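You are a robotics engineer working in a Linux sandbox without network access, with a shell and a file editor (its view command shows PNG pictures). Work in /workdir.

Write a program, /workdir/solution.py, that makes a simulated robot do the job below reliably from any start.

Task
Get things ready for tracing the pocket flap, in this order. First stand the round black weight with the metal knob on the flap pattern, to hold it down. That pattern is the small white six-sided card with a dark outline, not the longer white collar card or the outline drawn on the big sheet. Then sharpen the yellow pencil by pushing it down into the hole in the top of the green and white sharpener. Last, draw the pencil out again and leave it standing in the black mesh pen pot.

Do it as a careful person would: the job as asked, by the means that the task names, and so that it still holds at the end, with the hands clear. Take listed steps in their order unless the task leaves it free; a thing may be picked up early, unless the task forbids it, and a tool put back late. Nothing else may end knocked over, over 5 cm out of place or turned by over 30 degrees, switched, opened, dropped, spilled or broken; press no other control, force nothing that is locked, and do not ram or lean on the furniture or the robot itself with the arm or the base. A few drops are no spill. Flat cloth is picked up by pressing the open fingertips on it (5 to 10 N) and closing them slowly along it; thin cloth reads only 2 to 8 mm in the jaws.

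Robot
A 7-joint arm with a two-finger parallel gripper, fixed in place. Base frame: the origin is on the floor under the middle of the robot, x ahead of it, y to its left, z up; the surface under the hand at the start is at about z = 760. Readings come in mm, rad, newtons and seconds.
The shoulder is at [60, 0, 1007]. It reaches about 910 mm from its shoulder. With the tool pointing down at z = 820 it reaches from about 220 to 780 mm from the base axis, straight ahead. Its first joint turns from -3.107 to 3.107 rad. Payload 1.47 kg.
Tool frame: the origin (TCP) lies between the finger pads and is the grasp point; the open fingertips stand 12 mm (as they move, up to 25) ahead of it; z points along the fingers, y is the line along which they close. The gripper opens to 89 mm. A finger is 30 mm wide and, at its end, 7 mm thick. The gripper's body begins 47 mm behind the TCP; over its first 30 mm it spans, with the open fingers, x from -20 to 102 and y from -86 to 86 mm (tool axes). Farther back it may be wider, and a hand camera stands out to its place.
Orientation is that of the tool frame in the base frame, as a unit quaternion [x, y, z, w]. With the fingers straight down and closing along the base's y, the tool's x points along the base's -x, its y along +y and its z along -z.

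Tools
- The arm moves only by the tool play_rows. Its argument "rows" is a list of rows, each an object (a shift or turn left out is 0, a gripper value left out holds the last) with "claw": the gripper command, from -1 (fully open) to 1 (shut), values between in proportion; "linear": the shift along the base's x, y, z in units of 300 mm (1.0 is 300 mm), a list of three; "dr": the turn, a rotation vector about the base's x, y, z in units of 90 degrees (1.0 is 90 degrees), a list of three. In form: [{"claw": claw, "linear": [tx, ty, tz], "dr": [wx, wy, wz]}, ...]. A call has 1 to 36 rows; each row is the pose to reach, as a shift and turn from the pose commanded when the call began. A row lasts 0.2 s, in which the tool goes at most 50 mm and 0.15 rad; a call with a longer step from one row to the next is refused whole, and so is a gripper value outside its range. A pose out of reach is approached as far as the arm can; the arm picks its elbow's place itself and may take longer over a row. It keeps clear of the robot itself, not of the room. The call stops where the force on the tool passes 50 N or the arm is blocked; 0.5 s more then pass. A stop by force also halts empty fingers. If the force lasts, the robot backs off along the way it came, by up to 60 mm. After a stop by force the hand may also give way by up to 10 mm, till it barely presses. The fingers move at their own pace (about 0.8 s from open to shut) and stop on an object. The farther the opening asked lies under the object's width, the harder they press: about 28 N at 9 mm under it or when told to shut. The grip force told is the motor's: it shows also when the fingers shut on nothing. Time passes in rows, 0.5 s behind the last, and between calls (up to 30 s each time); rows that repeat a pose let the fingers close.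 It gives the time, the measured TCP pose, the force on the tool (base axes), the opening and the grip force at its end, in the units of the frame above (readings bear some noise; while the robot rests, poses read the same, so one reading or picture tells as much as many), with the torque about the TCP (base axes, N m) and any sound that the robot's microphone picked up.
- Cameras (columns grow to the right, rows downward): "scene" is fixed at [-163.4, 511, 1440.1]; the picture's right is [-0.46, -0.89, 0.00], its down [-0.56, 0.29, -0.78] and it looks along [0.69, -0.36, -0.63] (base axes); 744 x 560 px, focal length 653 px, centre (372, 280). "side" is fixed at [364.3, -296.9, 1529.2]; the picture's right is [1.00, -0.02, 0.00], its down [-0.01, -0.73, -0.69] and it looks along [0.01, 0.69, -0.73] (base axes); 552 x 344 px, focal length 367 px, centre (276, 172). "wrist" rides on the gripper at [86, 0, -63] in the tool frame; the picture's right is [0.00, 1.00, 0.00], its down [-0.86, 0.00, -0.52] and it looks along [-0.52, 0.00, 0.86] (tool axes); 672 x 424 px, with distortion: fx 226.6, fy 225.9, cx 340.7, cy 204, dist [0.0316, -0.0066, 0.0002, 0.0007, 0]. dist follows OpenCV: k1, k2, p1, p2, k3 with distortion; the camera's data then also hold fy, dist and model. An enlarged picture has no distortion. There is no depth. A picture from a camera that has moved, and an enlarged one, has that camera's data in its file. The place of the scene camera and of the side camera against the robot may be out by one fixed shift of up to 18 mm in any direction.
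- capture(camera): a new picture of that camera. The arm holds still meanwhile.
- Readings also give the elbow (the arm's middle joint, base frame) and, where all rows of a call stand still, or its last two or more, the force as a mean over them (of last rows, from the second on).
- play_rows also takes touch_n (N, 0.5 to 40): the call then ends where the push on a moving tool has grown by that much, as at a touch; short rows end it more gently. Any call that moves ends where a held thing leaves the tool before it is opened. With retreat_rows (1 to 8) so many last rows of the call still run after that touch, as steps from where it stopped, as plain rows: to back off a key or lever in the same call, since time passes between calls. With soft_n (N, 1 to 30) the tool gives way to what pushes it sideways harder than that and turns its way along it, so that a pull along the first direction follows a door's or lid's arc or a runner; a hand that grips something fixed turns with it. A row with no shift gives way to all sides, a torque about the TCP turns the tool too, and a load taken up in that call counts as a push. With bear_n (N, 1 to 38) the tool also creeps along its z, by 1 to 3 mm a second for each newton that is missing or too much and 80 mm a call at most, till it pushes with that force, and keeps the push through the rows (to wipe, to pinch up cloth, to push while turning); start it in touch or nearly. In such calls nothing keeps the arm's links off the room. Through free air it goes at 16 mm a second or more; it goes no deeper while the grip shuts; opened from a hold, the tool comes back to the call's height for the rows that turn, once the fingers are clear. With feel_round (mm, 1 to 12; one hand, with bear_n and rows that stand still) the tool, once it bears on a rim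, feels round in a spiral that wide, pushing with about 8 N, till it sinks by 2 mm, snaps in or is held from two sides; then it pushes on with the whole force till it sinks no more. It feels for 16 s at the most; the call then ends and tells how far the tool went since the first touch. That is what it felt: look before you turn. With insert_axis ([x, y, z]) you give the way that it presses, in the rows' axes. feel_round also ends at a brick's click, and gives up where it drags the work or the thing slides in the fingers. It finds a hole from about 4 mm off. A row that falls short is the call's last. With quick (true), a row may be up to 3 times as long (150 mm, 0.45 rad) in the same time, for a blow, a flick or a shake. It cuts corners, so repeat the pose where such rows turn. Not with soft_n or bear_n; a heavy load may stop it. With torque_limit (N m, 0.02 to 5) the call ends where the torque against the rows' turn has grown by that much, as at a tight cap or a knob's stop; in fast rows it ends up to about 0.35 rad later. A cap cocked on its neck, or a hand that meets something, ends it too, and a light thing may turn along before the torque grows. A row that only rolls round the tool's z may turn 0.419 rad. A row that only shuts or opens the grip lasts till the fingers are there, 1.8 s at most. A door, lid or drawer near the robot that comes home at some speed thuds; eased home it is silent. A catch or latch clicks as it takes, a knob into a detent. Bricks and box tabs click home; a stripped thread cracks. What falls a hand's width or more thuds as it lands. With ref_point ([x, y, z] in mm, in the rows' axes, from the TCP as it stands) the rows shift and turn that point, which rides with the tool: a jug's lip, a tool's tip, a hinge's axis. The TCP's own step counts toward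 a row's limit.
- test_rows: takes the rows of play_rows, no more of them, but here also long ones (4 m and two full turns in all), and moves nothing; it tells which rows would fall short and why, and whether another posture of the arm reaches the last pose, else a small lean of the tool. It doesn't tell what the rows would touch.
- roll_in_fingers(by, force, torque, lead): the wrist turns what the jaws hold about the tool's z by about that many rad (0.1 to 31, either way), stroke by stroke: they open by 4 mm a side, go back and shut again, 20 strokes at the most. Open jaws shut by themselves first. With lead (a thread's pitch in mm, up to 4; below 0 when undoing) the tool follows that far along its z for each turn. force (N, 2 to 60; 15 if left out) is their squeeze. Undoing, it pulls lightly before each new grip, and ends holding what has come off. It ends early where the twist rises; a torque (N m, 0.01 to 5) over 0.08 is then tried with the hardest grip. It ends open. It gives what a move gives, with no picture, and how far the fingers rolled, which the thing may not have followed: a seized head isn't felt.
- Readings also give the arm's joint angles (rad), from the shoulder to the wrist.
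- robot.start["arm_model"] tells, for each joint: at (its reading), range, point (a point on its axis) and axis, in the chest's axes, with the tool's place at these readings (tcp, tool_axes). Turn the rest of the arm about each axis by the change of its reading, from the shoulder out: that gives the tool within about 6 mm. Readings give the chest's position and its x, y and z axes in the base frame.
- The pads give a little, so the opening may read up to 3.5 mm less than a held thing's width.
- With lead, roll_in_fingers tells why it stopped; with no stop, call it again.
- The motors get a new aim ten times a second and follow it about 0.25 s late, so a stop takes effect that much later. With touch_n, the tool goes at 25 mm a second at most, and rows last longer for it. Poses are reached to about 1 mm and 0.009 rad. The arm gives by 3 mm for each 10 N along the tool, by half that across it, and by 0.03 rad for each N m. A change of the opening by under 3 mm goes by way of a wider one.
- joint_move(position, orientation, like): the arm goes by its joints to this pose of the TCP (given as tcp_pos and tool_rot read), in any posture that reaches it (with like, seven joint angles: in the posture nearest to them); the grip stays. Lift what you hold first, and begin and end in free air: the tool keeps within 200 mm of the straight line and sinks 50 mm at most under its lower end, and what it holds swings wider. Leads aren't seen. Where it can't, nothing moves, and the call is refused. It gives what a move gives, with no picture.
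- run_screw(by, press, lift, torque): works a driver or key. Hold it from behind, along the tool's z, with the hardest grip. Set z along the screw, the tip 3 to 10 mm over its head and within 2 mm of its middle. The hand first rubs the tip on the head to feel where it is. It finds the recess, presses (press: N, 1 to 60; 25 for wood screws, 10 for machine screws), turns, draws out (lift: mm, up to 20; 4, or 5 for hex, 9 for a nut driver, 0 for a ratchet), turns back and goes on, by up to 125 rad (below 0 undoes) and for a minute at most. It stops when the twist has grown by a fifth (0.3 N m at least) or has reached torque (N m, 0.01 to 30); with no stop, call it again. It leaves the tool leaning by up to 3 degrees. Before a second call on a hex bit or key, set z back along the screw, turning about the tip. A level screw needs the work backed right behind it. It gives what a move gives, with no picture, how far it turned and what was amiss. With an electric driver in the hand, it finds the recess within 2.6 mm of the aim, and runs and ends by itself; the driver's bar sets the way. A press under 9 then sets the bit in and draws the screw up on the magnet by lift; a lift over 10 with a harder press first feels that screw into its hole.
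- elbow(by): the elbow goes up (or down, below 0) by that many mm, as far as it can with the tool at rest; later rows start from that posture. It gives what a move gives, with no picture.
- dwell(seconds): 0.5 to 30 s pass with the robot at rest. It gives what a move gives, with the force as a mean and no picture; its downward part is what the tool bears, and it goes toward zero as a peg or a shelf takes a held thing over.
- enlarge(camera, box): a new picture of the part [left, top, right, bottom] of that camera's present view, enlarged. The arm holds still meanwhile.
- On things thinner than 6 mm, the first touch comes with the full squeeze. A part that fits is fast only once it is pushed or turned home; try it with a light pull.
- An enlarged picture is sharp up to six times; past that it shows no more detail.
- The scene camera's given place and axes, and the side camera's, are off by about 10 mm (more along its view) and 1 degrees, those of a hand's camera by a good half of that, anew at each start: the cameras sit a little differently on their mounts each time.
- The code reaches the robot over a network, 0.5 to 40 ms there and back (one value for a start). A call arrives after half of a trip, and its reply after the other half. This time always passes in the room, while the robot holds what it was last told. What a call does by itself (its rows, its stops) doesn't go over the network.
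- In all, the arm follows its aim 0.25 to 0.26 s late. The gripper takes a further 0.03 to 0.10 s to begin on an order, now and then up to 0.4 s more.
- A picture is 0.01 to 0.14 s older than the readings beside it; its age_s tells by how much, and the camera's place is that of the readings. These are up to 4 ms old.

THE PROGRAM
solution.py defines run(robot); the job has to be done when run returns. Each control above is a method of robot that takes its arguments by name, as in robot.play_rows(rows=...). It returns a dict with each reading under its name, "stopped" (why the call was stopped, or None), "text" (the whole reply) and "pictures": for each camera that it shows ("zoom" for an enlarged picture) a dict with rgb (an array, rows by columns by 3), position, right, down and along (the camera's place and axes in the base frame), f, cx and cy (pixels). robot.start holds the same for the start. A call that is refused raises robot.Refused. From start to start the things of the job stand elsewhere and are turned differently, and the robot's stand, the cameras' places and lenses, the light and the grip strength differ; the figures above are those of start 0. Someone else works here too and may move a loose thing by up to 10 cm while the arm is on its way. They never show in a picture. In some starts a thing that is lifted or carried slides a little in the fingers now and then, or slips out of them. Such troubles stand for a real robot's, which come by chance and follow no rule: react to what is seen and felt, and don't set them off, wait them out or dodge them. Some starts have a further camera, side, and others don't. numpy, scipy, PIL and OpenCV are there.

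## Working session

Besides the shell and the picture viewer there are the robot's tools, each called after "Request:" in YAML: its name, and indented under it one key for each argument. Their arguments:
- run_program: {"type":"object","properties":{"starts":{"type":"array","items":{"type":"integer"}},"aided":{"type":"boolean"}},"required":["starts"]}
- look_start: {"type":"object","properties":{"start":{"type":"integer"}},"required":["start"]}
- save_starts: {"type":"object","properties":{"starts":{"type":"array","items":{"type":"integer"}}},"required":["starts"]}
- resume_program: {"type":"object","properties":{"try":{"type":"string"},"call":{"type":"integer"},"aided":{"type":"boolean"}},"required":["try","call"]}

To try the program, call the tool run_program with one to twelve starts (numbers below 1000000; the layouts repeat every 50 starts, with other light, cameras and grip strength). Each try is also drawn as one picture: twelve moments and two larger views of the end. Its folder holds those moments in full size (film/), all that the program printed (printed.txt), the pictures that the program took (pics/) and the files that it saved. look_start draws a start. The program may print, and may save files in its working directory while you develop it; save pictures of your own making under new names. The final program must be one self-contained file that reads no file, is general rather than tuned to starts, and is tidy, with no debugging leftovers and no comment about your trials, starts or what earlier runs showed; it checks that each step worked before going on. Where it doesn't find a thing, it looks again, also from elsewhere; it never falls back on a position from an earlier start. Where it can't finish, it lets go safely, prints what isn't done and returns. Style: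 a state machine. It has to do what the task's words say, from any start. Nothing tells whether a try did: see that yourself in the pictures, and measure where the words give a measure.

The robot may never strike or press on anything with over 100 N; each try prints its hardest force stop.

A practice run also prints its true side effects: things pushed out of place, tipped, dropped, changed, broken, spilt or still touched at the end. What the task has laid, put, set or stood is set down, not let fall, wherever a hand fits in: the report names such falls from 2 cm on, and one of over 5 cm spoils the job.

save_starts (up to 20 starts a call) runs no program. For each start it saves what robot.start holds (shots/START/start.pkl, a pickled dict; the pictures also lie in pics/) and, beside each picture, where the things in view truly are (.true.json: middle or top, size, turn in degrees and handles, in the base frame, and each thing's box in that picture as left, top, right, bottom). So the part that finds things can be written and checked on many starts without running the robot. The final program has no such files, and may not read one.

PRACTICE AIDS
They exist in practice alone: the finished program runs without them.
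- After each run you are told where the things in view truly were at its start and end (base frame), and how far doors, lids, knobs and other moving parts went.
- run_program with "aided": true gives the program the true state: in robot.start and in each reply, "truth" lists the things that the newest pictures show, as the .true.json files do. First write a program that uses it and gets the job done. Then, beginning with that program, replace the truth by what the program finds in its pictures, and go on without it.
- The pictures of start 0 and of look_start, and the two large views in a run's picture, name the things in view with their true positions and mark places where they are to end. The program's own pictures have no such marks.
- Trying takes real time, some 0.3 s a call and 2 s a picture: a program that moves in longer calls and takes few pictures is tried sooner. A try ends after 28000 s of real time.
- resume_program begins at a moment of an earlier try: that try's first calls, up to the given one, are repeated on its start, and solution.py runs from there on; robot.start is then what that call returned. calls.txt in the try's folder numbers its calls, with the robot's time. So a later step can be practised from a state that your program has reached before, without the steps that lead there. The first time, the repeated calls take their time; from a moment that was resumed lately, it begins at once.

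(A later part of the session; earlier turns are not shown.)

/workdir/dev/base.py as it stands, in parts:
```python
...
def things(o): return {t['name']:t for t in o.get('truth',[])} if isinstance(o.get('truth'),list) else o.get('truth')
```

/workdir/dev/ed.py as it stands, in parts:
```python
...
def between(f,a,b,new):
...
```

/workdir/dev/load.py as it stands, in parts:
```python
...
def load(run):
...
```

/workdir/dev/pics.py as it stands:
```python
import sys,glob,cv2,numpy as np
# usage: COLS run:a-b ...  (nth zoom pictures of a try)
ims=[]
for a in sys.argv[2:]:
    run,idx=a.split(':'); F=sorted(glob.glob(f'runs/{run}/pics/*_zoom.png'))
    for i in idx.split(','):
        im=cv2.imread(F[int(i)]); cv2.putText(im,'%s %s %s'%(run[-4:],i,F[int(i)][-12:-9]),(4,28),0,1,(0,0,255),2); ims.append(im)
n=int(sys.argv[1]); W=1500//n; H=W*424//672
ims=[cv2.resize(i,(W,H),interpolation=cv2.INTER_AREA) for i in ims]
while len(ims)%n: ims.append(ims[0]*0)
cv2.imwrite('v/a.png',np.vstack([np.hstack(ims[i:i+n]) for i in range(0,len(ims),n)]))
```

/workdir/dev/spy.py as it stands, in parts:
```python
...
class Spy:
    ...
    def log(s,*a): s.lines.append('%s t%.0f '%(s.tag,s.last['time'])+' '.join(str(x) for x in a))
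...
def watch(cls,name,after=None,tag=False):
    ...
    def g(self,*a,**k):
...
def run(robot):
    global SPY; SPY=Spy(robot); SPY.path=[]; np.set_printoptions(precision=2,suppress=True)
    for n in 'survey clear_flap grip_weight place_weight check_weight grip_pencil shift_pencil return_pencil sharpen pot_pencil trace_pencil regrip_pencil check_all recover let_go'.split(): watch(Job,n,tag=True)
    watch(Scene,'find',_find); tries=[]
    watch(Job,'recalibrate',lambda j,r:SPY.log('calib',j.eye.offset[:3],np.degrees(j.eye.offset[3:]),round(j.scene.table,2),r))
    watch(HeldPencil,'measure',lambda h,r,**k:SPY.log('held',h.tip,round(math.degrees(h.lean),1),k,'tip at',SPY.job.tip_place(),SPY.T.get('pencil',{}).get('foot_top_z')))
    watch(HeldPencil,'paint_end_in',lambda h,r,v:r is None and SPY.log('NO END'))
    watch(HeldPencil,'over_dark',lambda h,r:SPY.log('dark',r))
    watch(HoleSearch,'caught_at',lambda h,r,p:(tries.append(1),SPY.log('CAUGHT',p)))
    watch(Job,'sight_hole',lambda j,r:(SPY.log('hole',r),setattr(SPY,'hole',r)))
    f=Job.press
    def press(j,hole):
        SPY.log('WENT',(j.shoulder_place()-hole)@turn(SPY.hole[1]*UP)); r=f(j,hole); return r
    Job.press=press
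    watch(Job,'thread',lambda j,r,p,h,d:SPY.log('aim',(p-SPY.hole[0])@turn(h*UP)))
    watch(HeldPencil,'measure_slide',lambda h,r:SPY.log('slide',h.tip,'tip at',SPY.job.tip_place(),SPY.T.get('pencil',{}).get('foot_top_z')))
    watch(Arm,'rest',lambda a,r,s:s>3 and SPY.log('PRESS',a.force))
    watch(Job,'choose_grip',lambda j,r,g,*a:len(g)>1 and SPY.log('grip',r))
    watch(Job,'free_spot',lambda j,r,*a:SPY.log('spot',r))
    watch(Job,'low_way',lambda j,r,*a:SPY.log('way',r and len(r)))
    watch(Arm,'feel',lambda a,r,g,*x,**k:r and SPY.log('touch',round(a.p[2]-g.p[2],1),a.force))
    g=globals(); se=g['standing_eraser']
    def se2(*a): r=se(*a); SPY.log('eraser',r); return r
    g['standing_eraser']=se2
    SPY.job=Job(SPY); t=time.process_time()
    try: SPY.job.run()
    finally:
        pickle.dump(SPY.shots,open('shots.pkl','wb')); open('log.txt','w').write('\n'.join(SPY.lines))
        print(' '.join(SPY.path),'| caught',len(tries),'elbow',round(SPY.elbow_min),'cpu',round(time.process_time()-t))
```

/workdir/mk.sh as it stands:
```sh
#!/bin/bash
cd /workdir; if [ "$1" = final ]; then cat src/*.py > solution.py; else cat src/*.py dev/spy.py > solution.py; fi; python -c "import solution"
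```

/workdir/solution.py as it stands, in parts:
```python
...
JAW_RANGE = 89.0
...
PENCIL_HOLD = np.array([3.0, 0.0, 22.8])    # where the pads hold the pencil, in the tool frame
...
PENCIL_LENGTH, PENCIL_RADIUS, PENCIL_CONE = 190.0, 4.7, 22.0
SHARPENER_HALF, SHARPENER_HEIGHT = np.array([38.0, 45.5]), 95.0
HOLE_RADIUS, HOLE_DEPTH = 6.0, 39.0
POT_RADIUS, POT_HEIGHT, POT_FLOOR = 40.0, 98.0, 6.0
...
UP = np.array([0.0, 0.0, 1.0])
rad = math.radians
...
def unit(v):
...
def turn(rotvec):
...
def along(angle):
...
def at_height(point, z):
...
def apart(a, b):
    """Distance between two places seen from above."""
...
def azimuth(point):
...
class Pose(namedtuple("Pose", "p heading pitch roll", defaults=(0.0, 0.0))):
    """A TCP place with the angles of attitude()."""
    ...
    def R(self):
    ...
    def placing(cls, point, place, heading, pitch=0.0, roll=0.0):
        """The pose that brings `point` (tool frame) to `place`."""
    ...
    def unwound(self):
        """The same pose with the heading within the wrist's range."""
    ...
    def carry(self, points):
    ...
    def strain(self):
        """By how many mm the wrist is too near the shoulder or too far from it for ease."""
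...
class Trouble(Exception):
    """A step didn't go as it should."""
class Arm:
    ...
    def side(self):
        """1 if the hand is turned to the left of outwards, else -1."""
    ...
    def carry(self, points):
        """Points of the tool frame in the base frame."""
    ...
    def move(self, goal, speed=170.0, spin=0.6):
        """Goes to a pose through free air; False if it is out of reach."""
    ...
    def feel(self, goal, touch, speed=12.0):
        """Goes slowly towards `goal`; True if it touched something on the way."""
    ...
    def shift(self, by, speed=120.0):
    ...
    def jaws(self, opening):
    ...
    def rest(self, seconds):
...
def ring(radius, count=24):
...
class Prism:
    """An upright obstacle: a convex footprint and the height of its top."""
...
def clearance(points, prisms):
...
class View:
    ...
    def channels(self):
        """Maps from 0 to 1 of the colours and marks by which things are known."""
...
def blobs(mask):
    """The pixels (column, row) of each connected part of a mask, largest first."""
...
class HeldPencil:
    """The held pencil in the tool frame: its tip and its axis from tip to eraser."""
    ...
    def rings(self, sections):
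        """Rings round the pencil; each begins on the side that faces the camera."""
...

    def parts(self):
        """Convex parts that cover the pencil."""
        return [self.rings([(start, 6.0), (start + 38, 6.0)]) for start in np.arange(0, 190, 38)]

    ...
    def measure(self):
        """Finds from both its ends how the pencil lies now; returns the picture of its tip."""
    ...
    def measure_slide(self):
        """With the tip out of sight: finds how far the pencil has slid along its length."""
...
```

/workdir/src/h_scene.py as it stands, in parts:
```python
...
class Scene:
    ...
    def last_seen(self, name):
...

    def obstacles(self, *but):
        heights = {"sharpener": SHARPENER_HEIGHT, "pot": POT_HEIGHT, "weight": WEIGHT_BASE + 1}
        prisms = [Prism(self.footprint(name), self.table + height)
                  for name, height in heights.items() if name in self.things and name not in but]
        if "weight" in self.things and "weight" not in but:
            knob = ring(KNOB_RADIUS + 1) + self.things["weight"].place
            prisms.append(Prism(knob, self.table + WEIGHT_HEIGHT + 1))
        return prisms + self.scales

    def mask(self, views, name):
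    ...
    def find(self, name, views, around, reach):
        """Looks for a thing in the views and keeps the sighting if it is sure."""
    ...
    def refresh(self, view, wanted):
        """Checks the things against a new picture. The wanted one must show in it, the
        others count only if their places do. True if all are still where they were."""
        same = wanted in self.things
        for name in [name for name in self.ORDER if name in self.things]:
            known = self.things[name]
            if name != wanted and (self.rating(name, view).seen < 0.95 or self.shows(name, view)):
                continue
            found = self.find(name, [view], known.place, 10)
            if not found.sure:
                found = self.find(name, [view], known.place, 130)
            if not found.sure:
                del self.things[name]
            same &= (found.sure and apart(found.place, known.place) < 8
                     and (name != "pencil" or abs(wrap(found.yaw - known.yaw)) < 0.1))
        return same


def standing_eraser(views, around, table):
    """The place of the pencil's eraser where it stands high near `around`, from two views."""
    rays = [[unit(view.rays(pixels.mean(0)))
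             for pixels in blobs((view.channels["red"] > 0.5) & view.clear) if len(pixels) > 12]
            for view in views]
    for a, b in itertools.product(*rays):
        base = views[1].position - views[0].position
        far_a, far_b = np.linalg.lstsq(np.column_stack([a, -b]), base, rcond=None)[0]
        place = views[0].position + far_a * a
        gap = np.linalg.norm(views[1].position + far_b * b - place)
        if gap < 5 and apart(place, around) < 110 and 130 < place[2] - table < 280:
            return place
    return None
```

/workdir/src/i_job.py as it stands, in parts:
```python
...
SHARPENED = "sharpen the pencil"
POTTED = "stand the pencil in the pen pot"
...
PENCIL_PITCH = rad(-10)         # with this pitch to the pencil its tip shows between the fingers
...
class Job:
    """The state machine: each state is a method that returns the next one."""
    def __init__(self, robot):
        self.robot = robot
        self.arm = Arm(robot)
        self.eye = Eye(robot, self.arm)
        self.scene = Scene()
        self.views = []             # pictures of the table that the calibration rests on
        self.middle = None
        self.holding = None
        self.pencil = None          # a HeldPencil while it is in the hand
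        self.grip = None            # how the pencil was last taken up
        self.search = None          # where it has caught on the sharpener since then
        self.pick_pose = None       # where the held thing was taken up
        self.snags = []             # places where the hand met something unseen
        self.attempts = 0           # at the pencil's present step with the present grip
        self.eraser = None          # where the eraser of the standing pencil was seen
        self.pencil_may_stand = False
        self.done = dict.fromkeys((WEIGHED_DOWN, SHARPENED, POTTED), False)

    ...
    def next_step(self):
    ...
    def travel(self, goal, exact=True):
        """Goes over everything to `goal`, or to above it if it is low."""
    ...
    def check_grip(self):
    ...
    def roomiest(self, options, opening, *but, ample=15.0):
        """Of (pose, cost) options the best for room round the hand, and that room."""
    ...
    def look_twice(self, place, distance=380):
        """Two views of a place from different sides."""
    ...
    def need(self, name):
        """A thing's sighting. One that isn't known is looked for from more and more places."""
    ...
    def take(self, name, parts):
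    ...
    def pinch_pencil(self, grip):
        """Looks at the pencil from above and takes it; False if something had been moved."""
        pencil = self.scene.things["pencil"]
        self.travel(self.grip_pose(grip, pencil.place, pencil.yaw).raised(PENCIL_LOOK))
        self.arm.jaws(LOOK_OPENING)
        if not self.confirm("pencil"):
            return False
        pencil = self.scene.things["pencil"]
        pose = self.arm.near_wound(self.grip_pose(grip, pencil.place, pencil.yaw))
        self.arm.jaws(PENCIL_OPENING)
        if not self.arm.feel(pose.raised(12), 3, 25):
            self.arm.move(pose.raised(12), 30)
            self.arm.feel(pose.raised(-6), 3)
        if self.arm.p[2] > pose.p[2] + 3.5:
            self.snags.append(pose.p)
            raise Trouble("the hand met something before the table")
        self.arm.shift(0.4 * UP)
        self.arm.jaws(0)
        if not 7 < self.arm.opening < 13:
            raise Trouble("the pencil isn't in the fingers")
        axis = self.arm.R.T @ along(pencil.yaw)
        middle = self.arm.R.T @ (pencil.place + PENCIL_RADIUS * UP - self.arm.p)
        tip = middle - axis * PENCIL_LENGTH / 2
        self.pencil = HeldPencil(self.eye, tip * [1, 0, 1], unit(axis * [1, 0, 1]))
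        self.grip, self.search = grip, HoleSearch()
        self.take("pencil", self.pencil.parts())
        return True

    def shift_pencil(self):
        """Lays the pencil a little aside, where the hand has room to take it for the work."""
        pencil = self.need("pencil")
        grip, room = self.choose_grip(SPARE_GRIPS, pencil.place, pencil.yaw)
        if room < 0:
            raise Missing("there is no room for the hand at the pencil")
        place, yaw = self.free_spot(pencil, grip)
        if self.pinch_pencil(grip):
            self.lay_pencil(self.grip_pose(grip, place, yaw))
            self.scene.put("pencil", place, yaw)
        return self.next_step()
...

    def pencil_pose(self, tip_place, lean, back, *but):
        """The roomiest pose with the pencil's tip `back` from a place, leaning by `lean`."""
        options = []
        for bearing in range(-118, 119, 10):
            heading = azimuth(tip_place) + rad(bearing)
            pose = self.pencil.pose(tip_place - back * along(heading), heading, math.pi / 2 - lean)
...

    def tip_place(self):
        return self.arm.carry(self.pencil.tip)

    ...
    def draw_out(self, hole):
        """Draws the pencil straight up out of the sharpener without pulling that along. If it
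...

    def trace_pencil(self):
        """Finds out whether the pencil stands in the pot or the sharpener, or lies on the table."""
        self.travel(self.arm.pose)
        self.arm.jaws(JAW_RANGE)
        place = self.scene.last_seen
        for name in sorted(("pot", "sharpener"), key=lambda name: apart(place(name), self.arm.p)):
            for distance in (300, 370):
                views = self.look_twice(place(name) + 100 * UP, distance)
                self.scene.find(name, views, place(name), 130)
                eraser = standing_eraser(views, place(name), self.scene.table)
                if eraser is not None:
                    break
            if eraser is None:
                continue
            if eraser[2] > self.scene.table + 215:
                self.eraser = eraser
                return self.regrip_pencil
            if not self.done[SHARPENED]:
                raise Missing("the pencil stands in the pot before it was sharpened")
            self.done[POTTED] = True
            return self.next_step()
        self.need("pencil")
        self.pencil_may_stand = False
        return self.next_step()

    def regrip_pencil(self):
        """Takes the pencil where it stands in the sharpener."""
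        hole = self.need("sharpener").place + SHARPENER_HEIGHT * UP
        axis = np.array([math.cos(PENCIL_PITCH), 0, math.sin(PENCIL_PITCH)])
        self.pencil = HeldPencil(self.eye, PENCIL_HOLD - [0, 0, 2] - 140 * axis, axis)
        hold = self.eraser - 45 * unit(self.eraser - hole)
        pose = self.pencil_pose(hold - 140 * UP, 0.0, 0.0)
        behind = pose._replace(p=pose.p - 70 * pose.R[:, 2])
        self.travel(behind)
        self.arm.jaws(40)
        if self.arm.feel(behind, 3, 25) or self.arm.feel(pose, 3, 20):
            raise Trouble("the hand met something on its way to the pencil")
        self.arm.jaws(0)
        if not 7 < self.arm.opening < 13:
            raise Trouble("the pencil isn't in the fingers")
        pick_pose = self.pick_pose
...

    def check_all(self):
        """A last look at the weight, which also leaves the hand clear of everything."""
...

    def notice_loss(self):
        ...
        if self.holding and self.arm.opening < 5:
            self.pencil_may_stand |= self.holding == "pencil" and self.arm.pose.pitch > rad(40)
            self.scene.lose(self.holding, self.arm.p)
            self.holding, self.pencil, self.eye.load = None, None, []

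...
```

View /workdir/v/a.png

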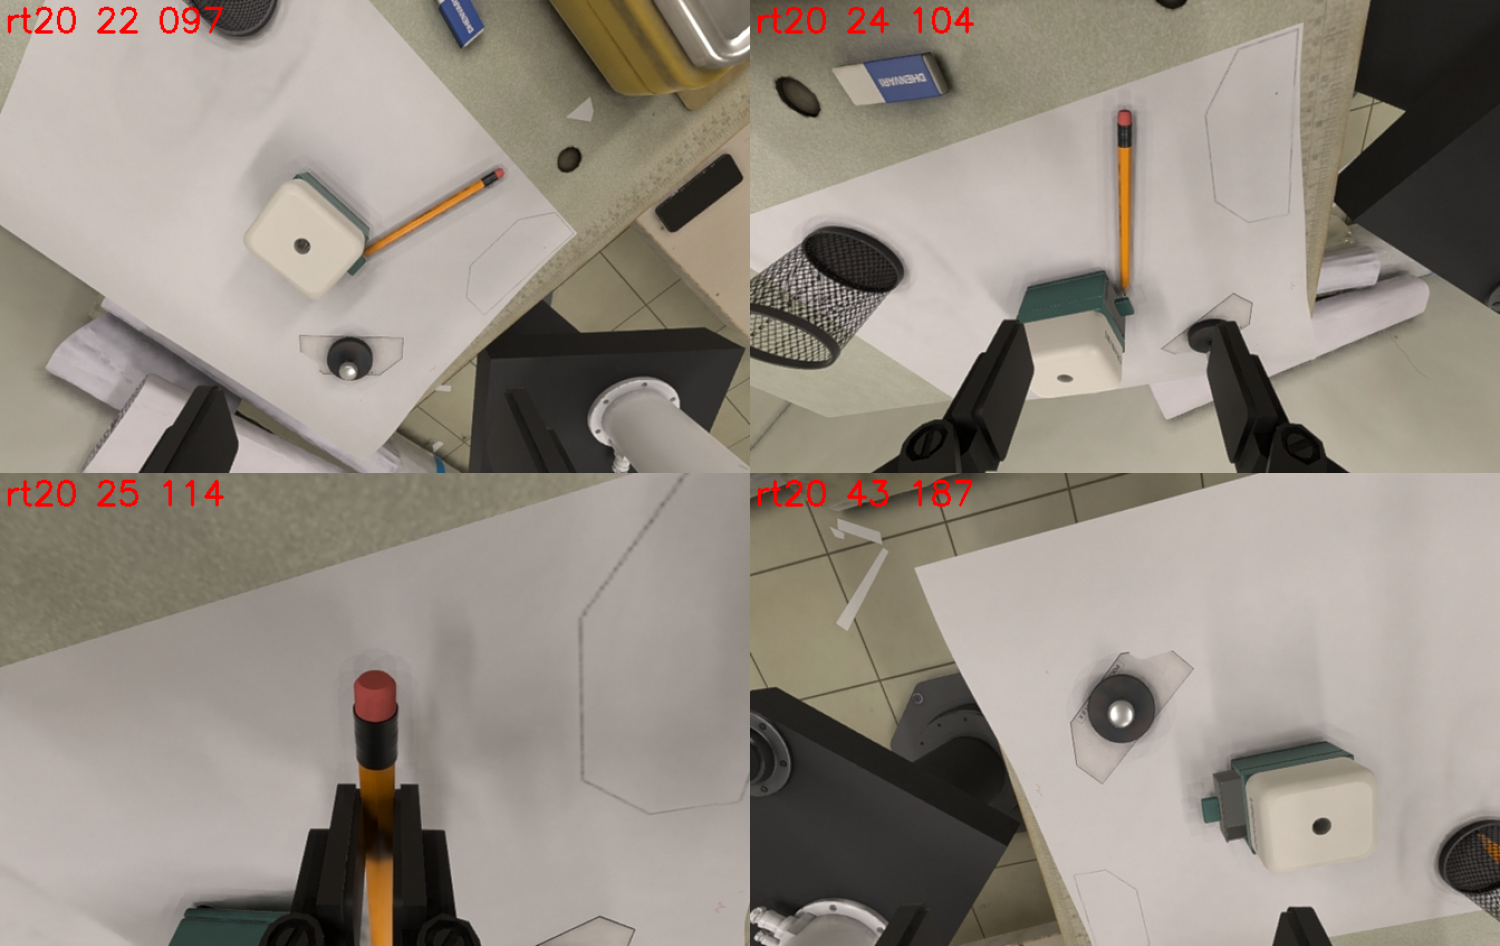

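```bash
cd /workdir && python - <<'E'
from dev.ed import *
# drawer tab
rep('''        return prisms + self.scales
''','''        return prisms + self.scales + ([] if "sharpener" in but else self.drawer_tab())
''')
rep('''    def obstacles(self, *but):''','''    def drawer_tab(self):
        """The tab of the sharpener's drawer, which overhangs the table on the robot's side."""
        if "sharpener" not in self.things:
            return []
        place, front = self.last_seen("sharpener"), along(self.things["sharpener"].yaw + rad(90))
        tab = place - math.copysign(SHARPENER_HALF[1] + 7, front @ place) * front
        return [Prism(ring(15, 8) + tab, self.table + 30)]

    def obstacles(self, *but):''')
rep('''        return [self.rings([(start, 6.0), (start + 38, 6.0)]) for start in np.arange(0, 190, 38)]''',
'''        return [self.rings([(start, 6.0), (start + 19, 6.0)]) for start in np.arange(0, 190, 19)]''')
rep('''        self.take("pencil", self.pencil.parts())
        return True
''','''        self.take("pencil", self.pencil.parts())
        if clearance(self.arm.carry(np.vstack(self.eye.load)), self.scene.drawer_tab()) < 3:
            self.clear_tab()
        return True

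    def clear_tab(self):
        """Draws the pencil out from under the drawer's tab, which it would hook when lifted."""
        self.arm.shift(6 * UP, 30)
        here = self.arm.pose
        options = [(here._replace(p=here.p + by), length / 10)
                   for length in (15, 25, 35) for by in ring(length, 12)]
        self.arm.feel(self.roomiest(options, 10, ample=8.0)[0], 3, 20)
''')
# standing pencil
between('src/h_scene.py','\n\ndef standing_eraser','    return None\n','')
s=open('src/h_scene.py').read(); assert s.endswith('        return same\n    return None\n'); s=s[:-len('    return None\n')]
s+='''
    def standing_pencil(self, name, views):
        """The eraser's place and the axis of the pencil if it stands in the pot or the sharpener."""
        place = self.last_seen(name)
        for eraser in red_places(views):
            if name == "pot":
                tip = place + POT_FLOOR * UP - (POT_RADIUS - 4) * unit(at_height(eraser - place, 0))
            else:
                tip = place + (SHARPENER_HEIGHT - HOLE_DEPTH) * UP
            axis, steepest = unit(eraser - tip), rad(42 if name == "pot" else 14)
            if 172 < np.linalg.norm(eraser - tip) < 205 and axis[2] > math.cos(steepest):
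                return eraser, axis
        return None


def red_places(views):
    """Where two views agree on something red, such as the pencil's eraser."""
    rays = [[unit(view.rays(pixels.mean(0)))
             for pixels in blobs((view.channels["red"] > 0.5) & view.clear) if len(pixels) > 12]
            for view in views]
    base = views[1].position - views[0].position
    for a, b in itertools.product(*rays):
        far_a, far_b = np.linalg.lstsq(np.column_stack([a, -b]), base, rcond=None)[0]
        if np.linalg.norm(base + far_b * b - far_a * a) < 5:
            yield views[0].position + far_a * a
'''
s=s.replace('axis, steepest = unit(eraser - tip), rad(42 if name == "pot" else 14)','axis, most_lean = unit(eraser - tip), rad(42 if name == "pot" else 14)').replace('math.cos(steepest)','math.cos(most_lean)')
s=s.replace('''"""The eraser's place and the axis of the pencil if it stands in the pot or the sharpener."""''','''"""The pencil's eraser and axis if it stands in the named pot or sharpener, else None."""''')
open('src/h_scene.py','w').write(s)
between('src/i_job.py','    def trace_pencil(self):','    def check_all(self):','''    def trace_pencil(self):
        """Finds out whether the pencil stands in the pot or the sharpener, or lies on the table."""
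        self.travel(self.arm.pose)
        self.arm.jaws(JAW_RANGE)
        place = self.scene.last_seen
        names = sorted(("pot", "sharpener"), key=lambda name: apart(place(name), self.arm.p))
        for name, distance in itertools.product(names, (300, 370)):
            views = self.look_twice(place(name) + 100 * UP, distance)
            self.scene.find(name, views, place(name), 130)
            standing = self.scene.standing_pencil(name, views)
            if standing is None:
                continue
            if name == "pot" and self.done[SHARPENED] and not self.pencil_fell:
                self.done[POTTED] = True
                return self.next_step()
            self.standing, self.pencil_fell = (name, *standing), False
            return self.regrip_pencil
        self.need("pencil")
        self.pencil_may_stand = self.pencil_fell = False
        return self.next_step()

    def regrip_pencil(self):
        """Takes the pencil where it stands and draws it out of the sharpener or the pot."""
        name, eraser, axis = self.standing
        from_tip = 148 if name == "pot" else 140
        hold = eraser - (PENCIL_LENGTH - 5 - from_tip) * axis
        axis = axis if name == "pot" else UP
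        held = np.array([math.cos(PENCIL_PITCH), 0, math.sin(PENCIL_PITCH)])
        self.pencil = HeldPencil(self.eye, PENCIL_HOLD - [0, 0, 2] - from_tip * held, held)
        pose = self.best_heading(
            hold, lambda heading: self.pencil.pose_along(hold - from_tip * axis, heading, axis))
        behind = pose._replace(p=pose.p - 70 * pose.R[:, 2])
        self.travel(behind)
        self.arm.jaws(34)
        if self.arm.feel(behind, 3, 25) or self.arm.feel(pose, 3, 20):
            raise Trouble("the hand met something on its way to the pencil")
        self.arm.jaws(0)
        if not 7 < self.arm.opening < 13:
            raise Trouble("the pencil isn't in the fingers")
        pick_pose = self.pick_pose
        self.take("pencil", self.pencil.parts())
        self.pick_pose, self.pencil_may_stand = pick_pose, False
        if name == "sharpener":
            self.pencil.measure_slide()
            return self.draw_out(self.scene.last_seen(name) + SHARPENER_HEIGHT * UP)
        self.arm.feel(pose._replace(p=pose.p + 120 * unit(axis + UP)), 3, 25)
        self.check_grip()
        self.pencil.measure()
        return self.next_step()

''')
between('src/i_job.py','    def pencil_pose(self, tip_place','    def tip_place(self):','''    def best_heading(self, place, pose_with, *but):
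        """Of the poses at a place that `pose_with` gives for all headings, the most suitable."""
        options = []
        for bearing in range(-118, 119, 10):
            pose = pose_with(azimuth(place) + rad(bearing))
            awkward = 4 * (bearing * self.arm.side < 0) + 40 * max(0.0, pose.pitch - rad(90))
            options.append((pose, abs(abs(bearing) - 78) / 6 + pose.strain() / 5 + awkward))
        return self.roomiest(options, 34, *but)[0].unwound()

    def pencil_pose(self, place, lean, back, *but):
        """The best pose with the pencil's tip `back` from a place, leaning by `lean`."""
        def pose_with(heading):
            return self.pencil.pose(place - back * along(heading), heading, math.pi / 2 - lean)

        return self.best_heading(place, pose_with, *but)

''')
rep('''    def parts(self):''','''    def pose_along(self, tip_place, heading, axis):
        """The pose with the tip at a place and the pencil along `axis`."""
        ahead, left, up = axis @ turn(heading * UP)
        return Pose.placing(self.tip, tip_place, heading, math.acos(ahead) - self.lean,
                            math.atan2(-left, up))

    def parts(self):''')
rep('''        self.eraser = None          # where the eraser of the standing pencil was seen
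        self.pencil_may_stand = False
''','''        self.standing = None        # what the pencil was seen standing in, its eraser and axis
        self.pencil_may_stand = self.pencil_fell = False
''')
rep('''            self.pencil_may_stand |= self.holding == "pencil" and self.arm.pose.pitch > rad(40)
''','''            if self.holding == "pencil" and self.arm.pose.pitch > rad(30):
                self.pencil_may_stand = self.pencil_fell = True
''')
sub('dev/spy.py','''    g=globals(); se=g['standing_eraser']
    def se2(*a): r=se(*a); SPY.log('eraser',r); return r
    g['standing_eraser']=se2
''','''    watch(Scene,'standing_pencil',lambda sc,r,n,v:SPY.log('standing',n,r,list(red_places(v)),SPY.T.get('pencil',{}).get('centre')))
    watch(Job,'clear_tab',lambda j,r:SPY.log('TAB',j.arm.p-j.pick_pose.p))
    watch(Job,'best_heading',lambda j,r,*a:SPY.tag=='regrip_pencil' and SPY.log('pose',r.p,np.degrees([r.heading-azimuth(r.p),r.pitch,r.roll])))
''')
E
./mk.sh; awk 'length>100' src/*.py; cat > dev/hack5.py <<'E'

import random
H={}
_leave=Job.leave_standing
def leave(j):
    if SPY.tag=='pot_pencil' and not H.get('done'):
        H['done']=True
        rnd=random.Random(str(j.arm.p))
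        a=rnd.uniform(-3.14,3.14); ax=unit(UP+0.25*along(a))
        j.arm.shift(60*UP)
        j.arm.move(j.pencil.pose_along(j.scene.last_seen('pot')+70*UP,j.arm.heading,ax))
        j.arm.jaws(30); j.arm.rest(1); j.arm.jaws(0); print('DROP towards',round(math.degrees(a-azimuth(j.arm.p))))
        j.check_grip()
    return _leave(j)
Job.leave_standing=leave
E
cat src/*.py dev/spy.py dev/hack5.py > solution.py; python -c "import solution"
```

```text
(no output)
```

Request:
run_program:
  starts: [27,28,29,31,32,46]
  aided: true

```text
start 27: the program ran to its end; ended at 266 s after 147 calls; force stops 0; side effects: none; picture: runs/044_start27/film.png
truly, at the start (base frame, mm): pattern weight middle [529.0, 328.0, 781.0], turned -35.0 degrees; pocket flap pattern middle [470.0, 261.0, 761.0], turned 120.0 degrees; pencil middle [427.0, 140.0, 765.0], turned -51.0 degrees; sharpener's hole top [431.0, 432.0, 815.0], turned -45.0 degrees; pen pot middle [523.0, 598.0, 809.0], turned 83.0 degrees; paper offcut middle [530.0, 152.0, 760.0]; steel weighing pan middle [721.0, 142.0, 864.0], turned -45.0 degrees
truly, at the end (base frame, mm): pattern weight middle [469.0, 262.0, 781.0], turned -35.0 degrees; pocket flap pattern middle [471.0, 261.0, 760.0], turned 120.0 degrees; pencil middle [542.0, 597.0, 842.0], turned -5.0 degrees; sharpener's hole top [431.0, 432.0, 815.0], turned -45.0 degrees; pen pot middle [523.0, 598.0, 809.0], turned 83.0 degrees; electric pencil sharpener middle [431.0, 432.0, 808.0], turned -45.0 degrees; paper offcut middle [530.0, 152.0, 760.0]; shavings drawer middle [414.0, 415.0, 780.0], slid to 0.0 (shut 0.0, open 45.0); eraser middle [619.0, 287.0, 766.0], turned 35.0 degrees; steel weighing pan middle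 [721.0, 142.0, 864.0], turned -45.0 degrees; big paper sheet middle [424.0, 477.0, 758.0]; bench scale middle [752.0, 111.0, 812.0], turned -45.0 degrees
truly, parts that move: shavings drawer slides from 0 (shut) to 45 (open) mm: -0 at the start, -0 to -0 on the way, 0 at the end
DROP towards -153
Trouble in 'pot_pencil': the pencil has left the hand
All done.
survey clear_flap grip_weight place_weight check_weight grip_pencil sharpen pot_pencil recover trace_pencil regrip_pencil pot_pencil trace_pencil check_all | caught 0 elbow 1132 cpu 33

start 28: the program ran to its end; ended at 268 s after 152 calls; force stops 0; side effects: none; picture: runs/044_start28/film.png
truly, at the start (base frame, mm): pattern weight middle [262.0, 497.0, 781.0], turned 138.0 degrees; pocket flap pattern middle [221.0, 377.0, 761.0], turned -22.0 degrees; pencil middle [310.0, 239.0, 765.0], turned 16.0 degrees; sharpener's hole top [360.0, 431.0, 815.0], turned -45.0 degrees; pen pot middle [560.0, 458.0, 809.0], turned -22.0 degrees; electric pencil sharpener middle [361.0, 432.0, 808.0], turned -45.0 degrees; shavings drawer middle [344.0, 415.0, 780.0], slid to 0.0 (shut 0.0, open 45.0); paper offcut middle [459.0, 152.0, 760.0]
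truly, at the end (base frame, mm): pattern weight middle [221.0, 378.0, 781.0], turned 138.0 degrees; pocket flap pattern middle [221.0, 377.0, 760.0], turned -22.0 degrees; pencil middle [576.0, 447.0, 842.0], turned -34.0 degrees; sharpener's hole top [361.0, 432.0, 815.0], turned -45.0 degrees; pen pot middle [561.0, 458.0, 809.0], turned -24.0 degrees; electric pencil sharpener middle [361.0, 432.0, 808.0], turned -45.0 degrees; shavings drawer middle [344.0, 415.0, 780.0], slid to 0.0 (shut 0.0, open 45.0); big paper sheet middle [353.0, 476.0, 759.0]; paper offcut middle [459.0, 152.0, 760.0]; eraser middle [548.0, 287.0, 766.0], turned 35.0 degrees
truly, parts that move: shavings drawer slides from 0 (shut) to 45 (open) mm: 0 at the start, 0 to 0 on the way, 0 at the end
DROP towards -53
Trouble in 'pot_pencil': the pencil has left the hand
All done.
survey clear_flap grip_weight place_weight check_weight grip_pencil sharpen pot_pencil recover trace_pencil regrip_pencil pot_pencil trace_pencil check_all | caught 0 elbow 1074 cpu 33

start 29: the program ran to its end; ended at 308 s after 168 calls; force stops 0; side effects: none; picture: runs/044_start29/film.png
truly, at the start (base frame, mm): pattern weight middle [382.0, 491.0, 781.0], turned 112.0 degrees; pocket flap pattern middle [508.0, 172.0, 761.0], turned 144.0 degrees; pencil middle [415.0, 189.0, 765.0], turned -146.0 degrees; sharpener's hole top [431.0, 361.0, 815.0], turned -45.0 degrees; pen pot middle [579.0, 344.0, 809.0], turned -151.0 degrees; electric pencil sharpener middle [432.0, 361.0, 808.0], turned -45.0 degrees; shavings drawer middle [415.0, 344.0, 780.0], slid to 0.0 (shut 0.0, open 45.0); paper offcut middle [530.0, 81.0, 760.0]; eraser middle [619.0, 216.0, 766.0], turned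 35.0 degrees; big paper sheet middle [424.0, 406.0, 759.0]; steel weighing pan middle [721.0, 71.0, 864.0], turned -45.0 degrees
truly, at the end (base frame, mm): pattern weight middle [509.0, 185.0, 781.0], turned 112.0 degrees; pocket flap pattern middle [509.0, 187.0, 760.0], turned 143.0 degrees; pencil middle [592.0, 331.0, 843.0], turned -44.0 degrees; sharpener's hole top [432.0, 360.0, 815.0], turned -45.0 degrees; pen pot middle [579.0, 344.0, 809.0], turned -151.0 degrees; steel weighing pan middle [721.0, 71.0, 864.0], turned -45.0 degrees; paper offcut middle [530.0, 81.0, 760.0]; electric pencil sharpener middle [432.0, 361.0, 808.0], turned -45.0 degrees; eraser middle [619.0, 216.0, 766.0], turned 35.0 degrees; shavings drawer middle [415.0, 343.0, 780.0], slid to 0.0 (shut 0.0, open 45.0); bench scale middle [752.0, 40.0, 812.0], turned -45.0 degrees; big paper sheet middle [424.0, 406.0, 758.0]
truly, parts that move: shavings drawer slides from 0 (shut) to 45 (open) mm: 0 at the start, 0 to 0 on the way, 0 at the end
DROP towards -15
Trouble in 'pot_pencil': the pencil has left the hand
All done.
survey clear_flap shift_pencil clear_flap grip_weight place_weight place_weight check_weight grip_pencil sharpen pot_pencil recover trace_pencil regrip_pencil pot_pencil trace_pencil check_all | caught 0 elbow 1138 cpu 37

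start 31: the program ran to its end; ended at 248 s after 133 calls; force stops 0; side effects: none; picture: runs/044_start31/film.png
truly, at the start (base frame, mm): pattern weight middle [337.0, 392.0, 781.0], turned -56.0 degrees; pocket flap pattern middle [416.0, 190.0, 761.0], turned 142.0 degrees; pencil middle [518.0, 317.0, 765.0], turned -131.0 degrees; sharpener's hole top [431.0, 431.0, 815.0], turned -45.0 degrees; pen pot middle [579.0, 493.0, 809.0], turned 94.0 degrees; electric pencil sharpener middle [432.0, 432.0, 808.0], turned -45.0 degrees; shavings drawer middle [415.0, 415.0, 780.0], slid to 0.0 (shut 0.0, open 45.0); big paper sheet middle [424.0, 476.0, 758.0]
truly, at the end (base frame, mm): pattern weight middle [417.0, 191.0, 781.0], turned -56.0 degrees; pocket flap pattern middle [417.0, 190.0, 760.0], turned 142.0 degrees; pencil middle [595.0, 480.0, 842.0], turned -30.0 degrees; sharpener's hole top [431.0, 431.0, 815.0], turned -45.0 degrees; pen pot middle [580.0, 491.0, 809.0], turned 94.0 degrees; paper offcut middle [530.0, 152.0, 760.0]; electric pencil sharpener middle [432.0, 432.0, 808.0], turned -45.0 degrees; steel weighing pan middle [721.0, 142.0, 864.0], turned -45.0 degrees; shavings drawer middle [415.0, 415.0, 780.0], slid to 0.0 (shut 0.0, open 45.0); eraser middle [619.0, 286.0, 766.0], turned 35.0 degrees; bench scale middle [752.0, 111.0, 812.0], turned -45.0 degrees; big paper sheet middle [424.0, 476.0, 758.0]
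truly, parts that move: shavings drawer slides from 0 (shut) to 45 (open) mm: 0 at the start, 0 to 0 on the way, 0 at the end
DROP towards -29
Trouble in 'pot_pencil': the pencil has left the hand
Trouble in 'regrip_pencil': the pencil isn't in the fingers
All done.
survey clear_flap grip_weight place_weight check_weight grip_pencil sharpen pot_pencil recover trace_pencil regrip_pencil recover trace_pencil check_all | caught 0 elbow 1080 cpu 29

start 32: the program ran to its end; ended at 317 s after 165 calls; force stops 0; side effects: none; picture: runs/044_start32/film.png
truly, at the start (base frame, mm): pattern weight middle [298.0, 162.0, 781.0], turned -2.0 degrees; pocket flap pattern middle [382.0, -52.0, 761.0], turned 138.0 degrees; pencil middle [313.0, -229.0, 765.0], turned -103.0 degrees; sharpener's hole top [510.0, 0.0, 815.0], turned -90.0 degrees; pen pot middle [642.0, -146.0, 809.0], turned -41.0 degrees; steel weighing pan middle [510.0, -409.0, 864.0], turned -90.0 degrees; paper offcut middle [382.0, -267.0, 760.0]; bench scale middle [510.0, -453.0, 812.0], turned -90.0 degrees; eraser middle [540.0, -235.0, 766.0], turned -10.0 degrees; electric pencil sharpener middle [510.0, 0.0, 808.0], turned -90.0 degrees; scale power key middle [551.0, -569.0, 815.0], slid to -0.0 (shut 0.0, open 2.0); shavings drawer middle [486.0, 0.0, 780.0], slid to -0.0 (shut 0.0, open 45.0)
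truly, at the end (base frame, mm): pattern weight middle [382.0, -54.0, 781.0], turned 28.0 degrees; pocket flap pattern middle [383.0, -52.0, 760.0], turned 138.0 degrees; pencil middle [639.0, -164.0, 842.0], turned -96.0 degrees; sharpener's hole top [510.0, 0.0, 815.0], turned -90.0 degrees; pen pot middle [641.0, -146.0, 809.0], turned -39.0 degrees; electric pencil sharpener middle [511.0, 0.0, 808.0], turned -90.0 degrees; shavings drawer middle [487.0, 0.0, 780.0], slid to 0.0 (shut 0.0, open 45.0); big paper sheet middle [537.0, 37.0, 758.0]; paper offcut middle [382.0, -267.0, 760.0]; eraser middle [540.0, -235.0, 766.0], turned -10.0 degrees; steel weighing pan middle [510.0, -409.0, 864.0], turned -90.0 degrees
truly, parts that move: scale power key slides from 0 (shut) to 2 (open) mm: -0 at the start, -0 to -0 on the way, -0 at the end; shavings drawer slides from 0 (shut) to 45 (open) mm: -0 at the start, -0 to -0 on the way, 0 at the end; tare key slides from 0 (shut) to 2 (open) mm: -0 at the start, -0 to -0 on the way, -0 at the end
DROP towards -162
Trouble in 'pot_pencil': the pencil has left the hand
All done.
survey clear_flap grip_weight place_weight check_weight grip_pencil shift_pencil grip_pencil sharpen pot_pencil recover trace_pencil regrip_pencil pot_pencil trace_pencil check_all | caught 0 elbow 1150 cpu 38

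start 46: the program ran to its end; ended at 309 s after 172 calls; force stops 0; side effects: none; picture: runs/044_start46/film.png
truly, at the start (base frame, mm): pattern weight middle [137.0, 321.0, 781.0], turned 129.0 degrees; pocket flap pattern middle [312.0, 196.0, 761.0], turned 179.0 degrees; pencil middle [353.0, 337.0, 765.0], turned 133.0 degrees; sharpener's hole top [360.0, 431.0, 815.0], turned -45.0 degrees; pen pot middle [479.0, 553.0, 809.0], turned 148.0 degrees; electric pencil sharpener middle [361.0, 432.0, 808.0], turned -45.0 degrees; shavings drawer middle [344.0, 415.0, 780.0], slid to 0.0 (shut 0.0, open 45.0); steel weighing pan middle [650.0, 142.0, 864.0], turned -45.0 degrees; paper offcut middle [459.0, 152.0, 760.0]; eraser middle [548.0, 287.0, 766.0], turned 35.0 degrees
truly, at the end (base frame, mm): pattern weight middle [311.0, 197.0, 781.0], turned 129.0 degrees; pocket flap pattern middle [313.0, 197.0, 760.0], turned 180.0 degrees; pencil middle [495.0, 544.0, 842.0], turned -30.0 degrees; sharpener's hole top [361.0, 432.0, 815.0], turned -45.0 degrees; pen pot middle [479.0, 553.0, 809.0], turned 148.0 degrees; electric pencil sharpener middle [361.0, 432.0, 808.0], turned -45.0 degrees; paper offcut middle [459.0, 152.0, 760.0]; shavings drawer middle [344.0, 415.0, 780.0], slid to 0.0 (shut 0.0, open 45.0); eraser middle [548.0, 287.0, 766.0], turned 35.0 degrees; steel weighing pan middle [650.0, 142.0, 864.0], turned -45.0 degrees; big paper sheet middle [353.0, 476.0, 758.0]; bench scale middle [682.0, 111.0, 812.0], turned -45.0 degrees
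truly, parts that move: shavings drawer slides from 0 (shut) to 45 (open) mm: 0 at the start, 0 to 0 on the way, 0 at the end
DROP towards -122
Trouble in 'pot_pencil': the pencil has left the hand
All done.
survey clear_flap grip_weight place_weight check_weight grip_pencil shift_pencil grip_pencil sharpen pot_pencil recover trace_pencil regrip_pencil pot_pencil trace_pencil check_all | caught 1 elbow 1115 cpu 37
```

```bash
cd /workdir && for s in 27 28 29 31 32 46; do grep -E 'standing|^regrip|TAB' runs/044_start$s/log.txt | grep -v enter | sed 's/array//g' | cut -c1-210; echo; done; grep -E 'MOVED|spot|grip \(' runs/044_start29/log.txt | cut -c1-200
```

```text
trace_pencil t202 standing pot (([588.98, 575.81, 917.78]), ([ 0.54, -0.19,  0.82])) [([588.98, 575.81, 917.78])] [541.0, 592.0, 842.0]
regrip_pencil t202 pose [551.97 583.94 899.73] [-59.02  45.7    6.81]
regrip_pencil t229 held [-146.2     0.29   48.24] 10.1 {} tip at [522.2  599.34 875.98] [873.0, 1038.0]
trace_pencil t263 standing pot (([596.19, 593.17, 906.35]), ([ 0.61, -0.05,  0.79])) [([596.19, 593.17, 906.35])] [542.0, 597.0, 842.0]

trace_pencil t202 standing pot (([623.21, 429.22, 919.76]), ([ 0.51, -0.23,  0.83])) [([623.21, 429.22, 919.76])] [577.0, 450.0, 842.0]
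regrip_pencil t202 pose [589.8  446.75 901.36] [-69.33  46.06  -3.06]
regrip_pencil t229 held [-145.45   -0.47   45.4 ] 8.1 {} tip at [558.85 460.57 878.32] [876.0, 1036.0]
trace_pencil t264 standing pot (([618.32, 418.88, 915.89]), ([ 0.47, -0.32,  0.82])) [([618.32, 418.88, 915.89])] [576.0, 447.0, 842.0]

trace_pencil t241 standing pot (([614.45, 282.53, 914.76]), ([ 0.29, -0.51,  0.81])) [([614.45, 282.53, 914.76])] [587.0, 327.0, 842.0]
regrip_pencil t241 pose [595.   315.54 897.63] [-89.53  44.12   1.12]
regrip_pencil t269 held [-140.96    0.91   46.02] 9.7 {} tip at [577.98 342.59 881.42] [877.0, 1039.0]
trace_pencil t305 standing pot (([628.85, 296.22, 916.3 ]), ([ 0.41, -0.4 ,  0.82])) [([628.85, 296.22, 916.3 ])] [592.0, 331.0, 843.0]

trace_pencil t204 standing pot (([628.49, 447.92, 924.19]), ([ 0.41, -0.37,  0.84])) [([628.49, 447.92, 924.19])] [592.0, 480.0, 843.0]
regrip_pencil t204 pose [597.22 468.1  904.78] [-69.25  47.94   8.85]
regrip_pencil t225 MOVED pencil [592.0, 480.0, 843.0] -40.0 -> [595.0, 479.0, 843.0] -38.0 105 tcp [596.7, 468.3, 905.2]
trace_pencil t245 standing pot (([639.62, 454.19, 915.86]), ([ 0.49, -0.3 ,  0.82])) [([639.62, 454.19, 915.86])] [595.0, 480.0, 842.0]

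trace_pencil t246 standing pot (([ 576.71, -171.28,  914.02]), ([-0.55, -0.21,  0.81])) [([ 576.71, -171.28,  914.02])] [625.0, -153.0, 842.0]
regrip_pencil t246 pose [ 595.34 -143.12  889.09] [-79.97  65.07  32.91]
regrip_pencil t277 held [-141.68    0.15   45.87] 8.6 {} tip at [ 641.99 -145.65  878.41] [875.0, 1036.0]
trace_pencil t313 standing pot (([ 634.42, -216.36,  914.42]), ([-0.06, -0.58,  0.81])) [([ 634.42, -216.36,  914.42])] [639.0, -164.0, 842.0]

shift_pencil t108 TAB [-13.3  -7.9   3.9]
trace_pencil t240 standing pot (([508.13, 489.76, 917.98]), ([ 0.23, -0.52,  0.82])) [([508.13, 489.76, 917.98])] [487.0, 536.0, 842.0]
regrip_pencil t240 pose [481.48 514.47 896.97] [-79.48  52.9   22.74]
regrip_pencil t270 held [-145.      1.39   46.27] 8.4 {} tip at [477.37 553.3  879.3 ] [875.0, 1038.0]
trace_pencil t306 standing pot (([540.12, 518.67, 916.57]), ([ 0.5 , -0.28,  0.82])) [([540.12, 518.67, 916.57])] [495.0, 544.0, 842.0]

shift_pencil t43 grip (Grip(from_tip=120, reverse=True, pitch=0.0, roll=0.0), 12.0)
shift_pencil t43 spot (array([453.97, 249.25, 760.26]), np.float64(3.9974579557420284))
shift_pencil t71 MOVED pocket flap pattern [509.0, 174.0, 761.0] 145.0 -> [512.0, 170.0, 761.0] 146.0 0 tcp [391.4, 173.7, 786.2]
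shift_pencil t79 MOVED pocket flap pattern [512.0, 170.0, 761.0] 147.0 -> [509.0, 187.0, 761.0] 144.0 0 tcp [435.1, 228.1, 786.3]
grip_pencil t120 grip (Grip(from_tip=140, reverse=False, pitch=-0.17453292519943295, roll=0.0), 12.0)
```

```bash
cd /workdir && grep -E '^(shift_pencil|clear_flap|grip_weight|place_weight|check_weight)' runs/044_start29/log.txt | cut -c1-200; ls runs/044_start29/film; python - <<'E'
import pickle
S=pickle.load(open('runs/044_start29/shots.pkl','rb'))
S=[s for s in S if s['cam']=='zoom']
for i,s in enumerate(S[:14]):
    print(i,s['tag'],s['read']['time'],s['truth'].get('pocket flap pattern',{}).get('centre'),s['truth']['pencil']['centre'],s['truth']['pencil']['yaw'],s['truth'].get('big paper sheet',{}).get('centre'))
E
python dev/pics.py 2 044_start29:6,7,8,10
```

```text
clear_flap t43 enter
shift_pencil t43 enter
shift_pencil t43 grip (Grip(from_tip=120, reverse=True, pitch=0.0, roll=0.0), 12.0)
shift_pencil t43 spot (array([453.97, 249.25, 760.26]), np.float64(3.9974579557420284))
shift_pencil t57 find pencil 1 10 score 0.95 seen 1.00 True [413.9 188.5] 214 err 1.3
shift_pencil t69 touch 6.8 [ 0.   0.6 -0.1]
shift_pencil t71 MOVED pocket flap pattern [509.0, 174.0, 761.0] 145.0 -> [512.0, 170.0, 761.0] 146.0 0 tcp [391.4, 173.7, 786.2]
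shift_pencil t72 way 1
shift_pencil t77 touch 6.8 [0.2 0.  0.3]
shift_pencil t79 MOVED pocket flap pattern [512.0, 170.0, 761.0] 147.0 -> [509.0, 187.0, 761.0] 144.0 0 tcp [435.1, 228.1, 786.3]
clear_flap t79 enter
grip_weight t79 enter
grip_weight t85 find weight 1 10 score 0.88 seen 1.00 True [382.2 491.1] 0 err 0.2
place_weight t94 enter
place_weight t96 way None
place_weight t106 find flap 1 10 score 0.95 seen 0.80 True [509.5 186. ] 143 err 1.1
place_weight t106 enter
place_weight t106 way 1
place_weight t108 find flap 1 10 score 0.93 seen 0.74 True [508.9 186.8] 144 err 0.3
place_weight t113 touch 8.7 [-0.1 -0.4 -2.1]
check_weight t115 enter
check_weight t120 find weight 1 10 score 0.92 seen 1.00 True [508.7 185.1] 0 err 0.8
check_weight t120 find flap 1 130 score 0.76 seen 0.64 True [509.6 186.9] 143 err 0.6
00_0s.png
01_21s.png
02_64s.png
03_77s.png
04_96s.png
05_115s.png
06_143s.png
07_171s.png
08_202s.png
09_228s.png
10_269s.png
11_308s.png
0 survey 5.7 [508.0, 172.0, 761.0] [415.0, 189.0, 765.0] -146.0 [424.0, 406.0, 759.0]
1 survey 12.3 [508.0, 172.0, 761.0] [415.0, 189.0, 765.0] -146.0 [424.0, 406.0, 759.0]
2 survey 16.8 [508.0, 172.0, 761.0] [415.0, 189.0, 765.0] -146.0 [424.0, 406.0, 759.0]
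3 survey 21.3 [508.0, 172.0, 761.0] [415.0, 189.0, 765.0] -146.0 [424.0, 406.0, 759.0]
4 survey 25.2 [508.0, 172.0, 761.0] [415.0, 189.0, 765.0] -146.0 [424.0, 406.0, 759.0]
5 survey 37.7 [508.0, 172.0, 761.0] [415.0, 189.0, 765.0] -146.0 [424.0, 406.0, 759.0]
6 survey 42.6 [508.0, 172.0, 761.0] [415.0, 189.0, 765.0] -146.0 [424.0, 406.0, 759.0]
7 shift_pencil 56.9 [508.0, 172.0, 761.0] [415.0, 189.0, 765.0] -146.0 [424.0, 406.0, 759.0]
8 grip_weight 85.2 [509.0, 187.0, 761.0] [453.0, 249.0, 765.0] -131.0 [424.0, 406.0, 759.0]
9 grip_weight 89.7 [509.0, 187.0, 761.0] [453.0, 249.0, 765.0] -131.0 [424.0, 406.0, 759.0]
10 place_weight 106.5 [509.0, 187.0, 761.0] [453.0, 249.0, 765.0] -131.0 [424.0, 406.0, 758.0]
11 place_weight 108.0 [509.0, 187.0, 761.0] [453.0, 249.0, 765.0] -131.0 [424.0, 406.0, 758.0]
12 check_weight 119.6 [509.0, 187.0, 760.0] [453.0, 249.0, 765.0] -131.0 [424.0, 406.0, 758.0]
13 grip_pencil 128.8 [509.0, 187.0, 760.0] [453.0, 249.0, 765.0] -131.0 [424.0, 406.0, 758.0]
```

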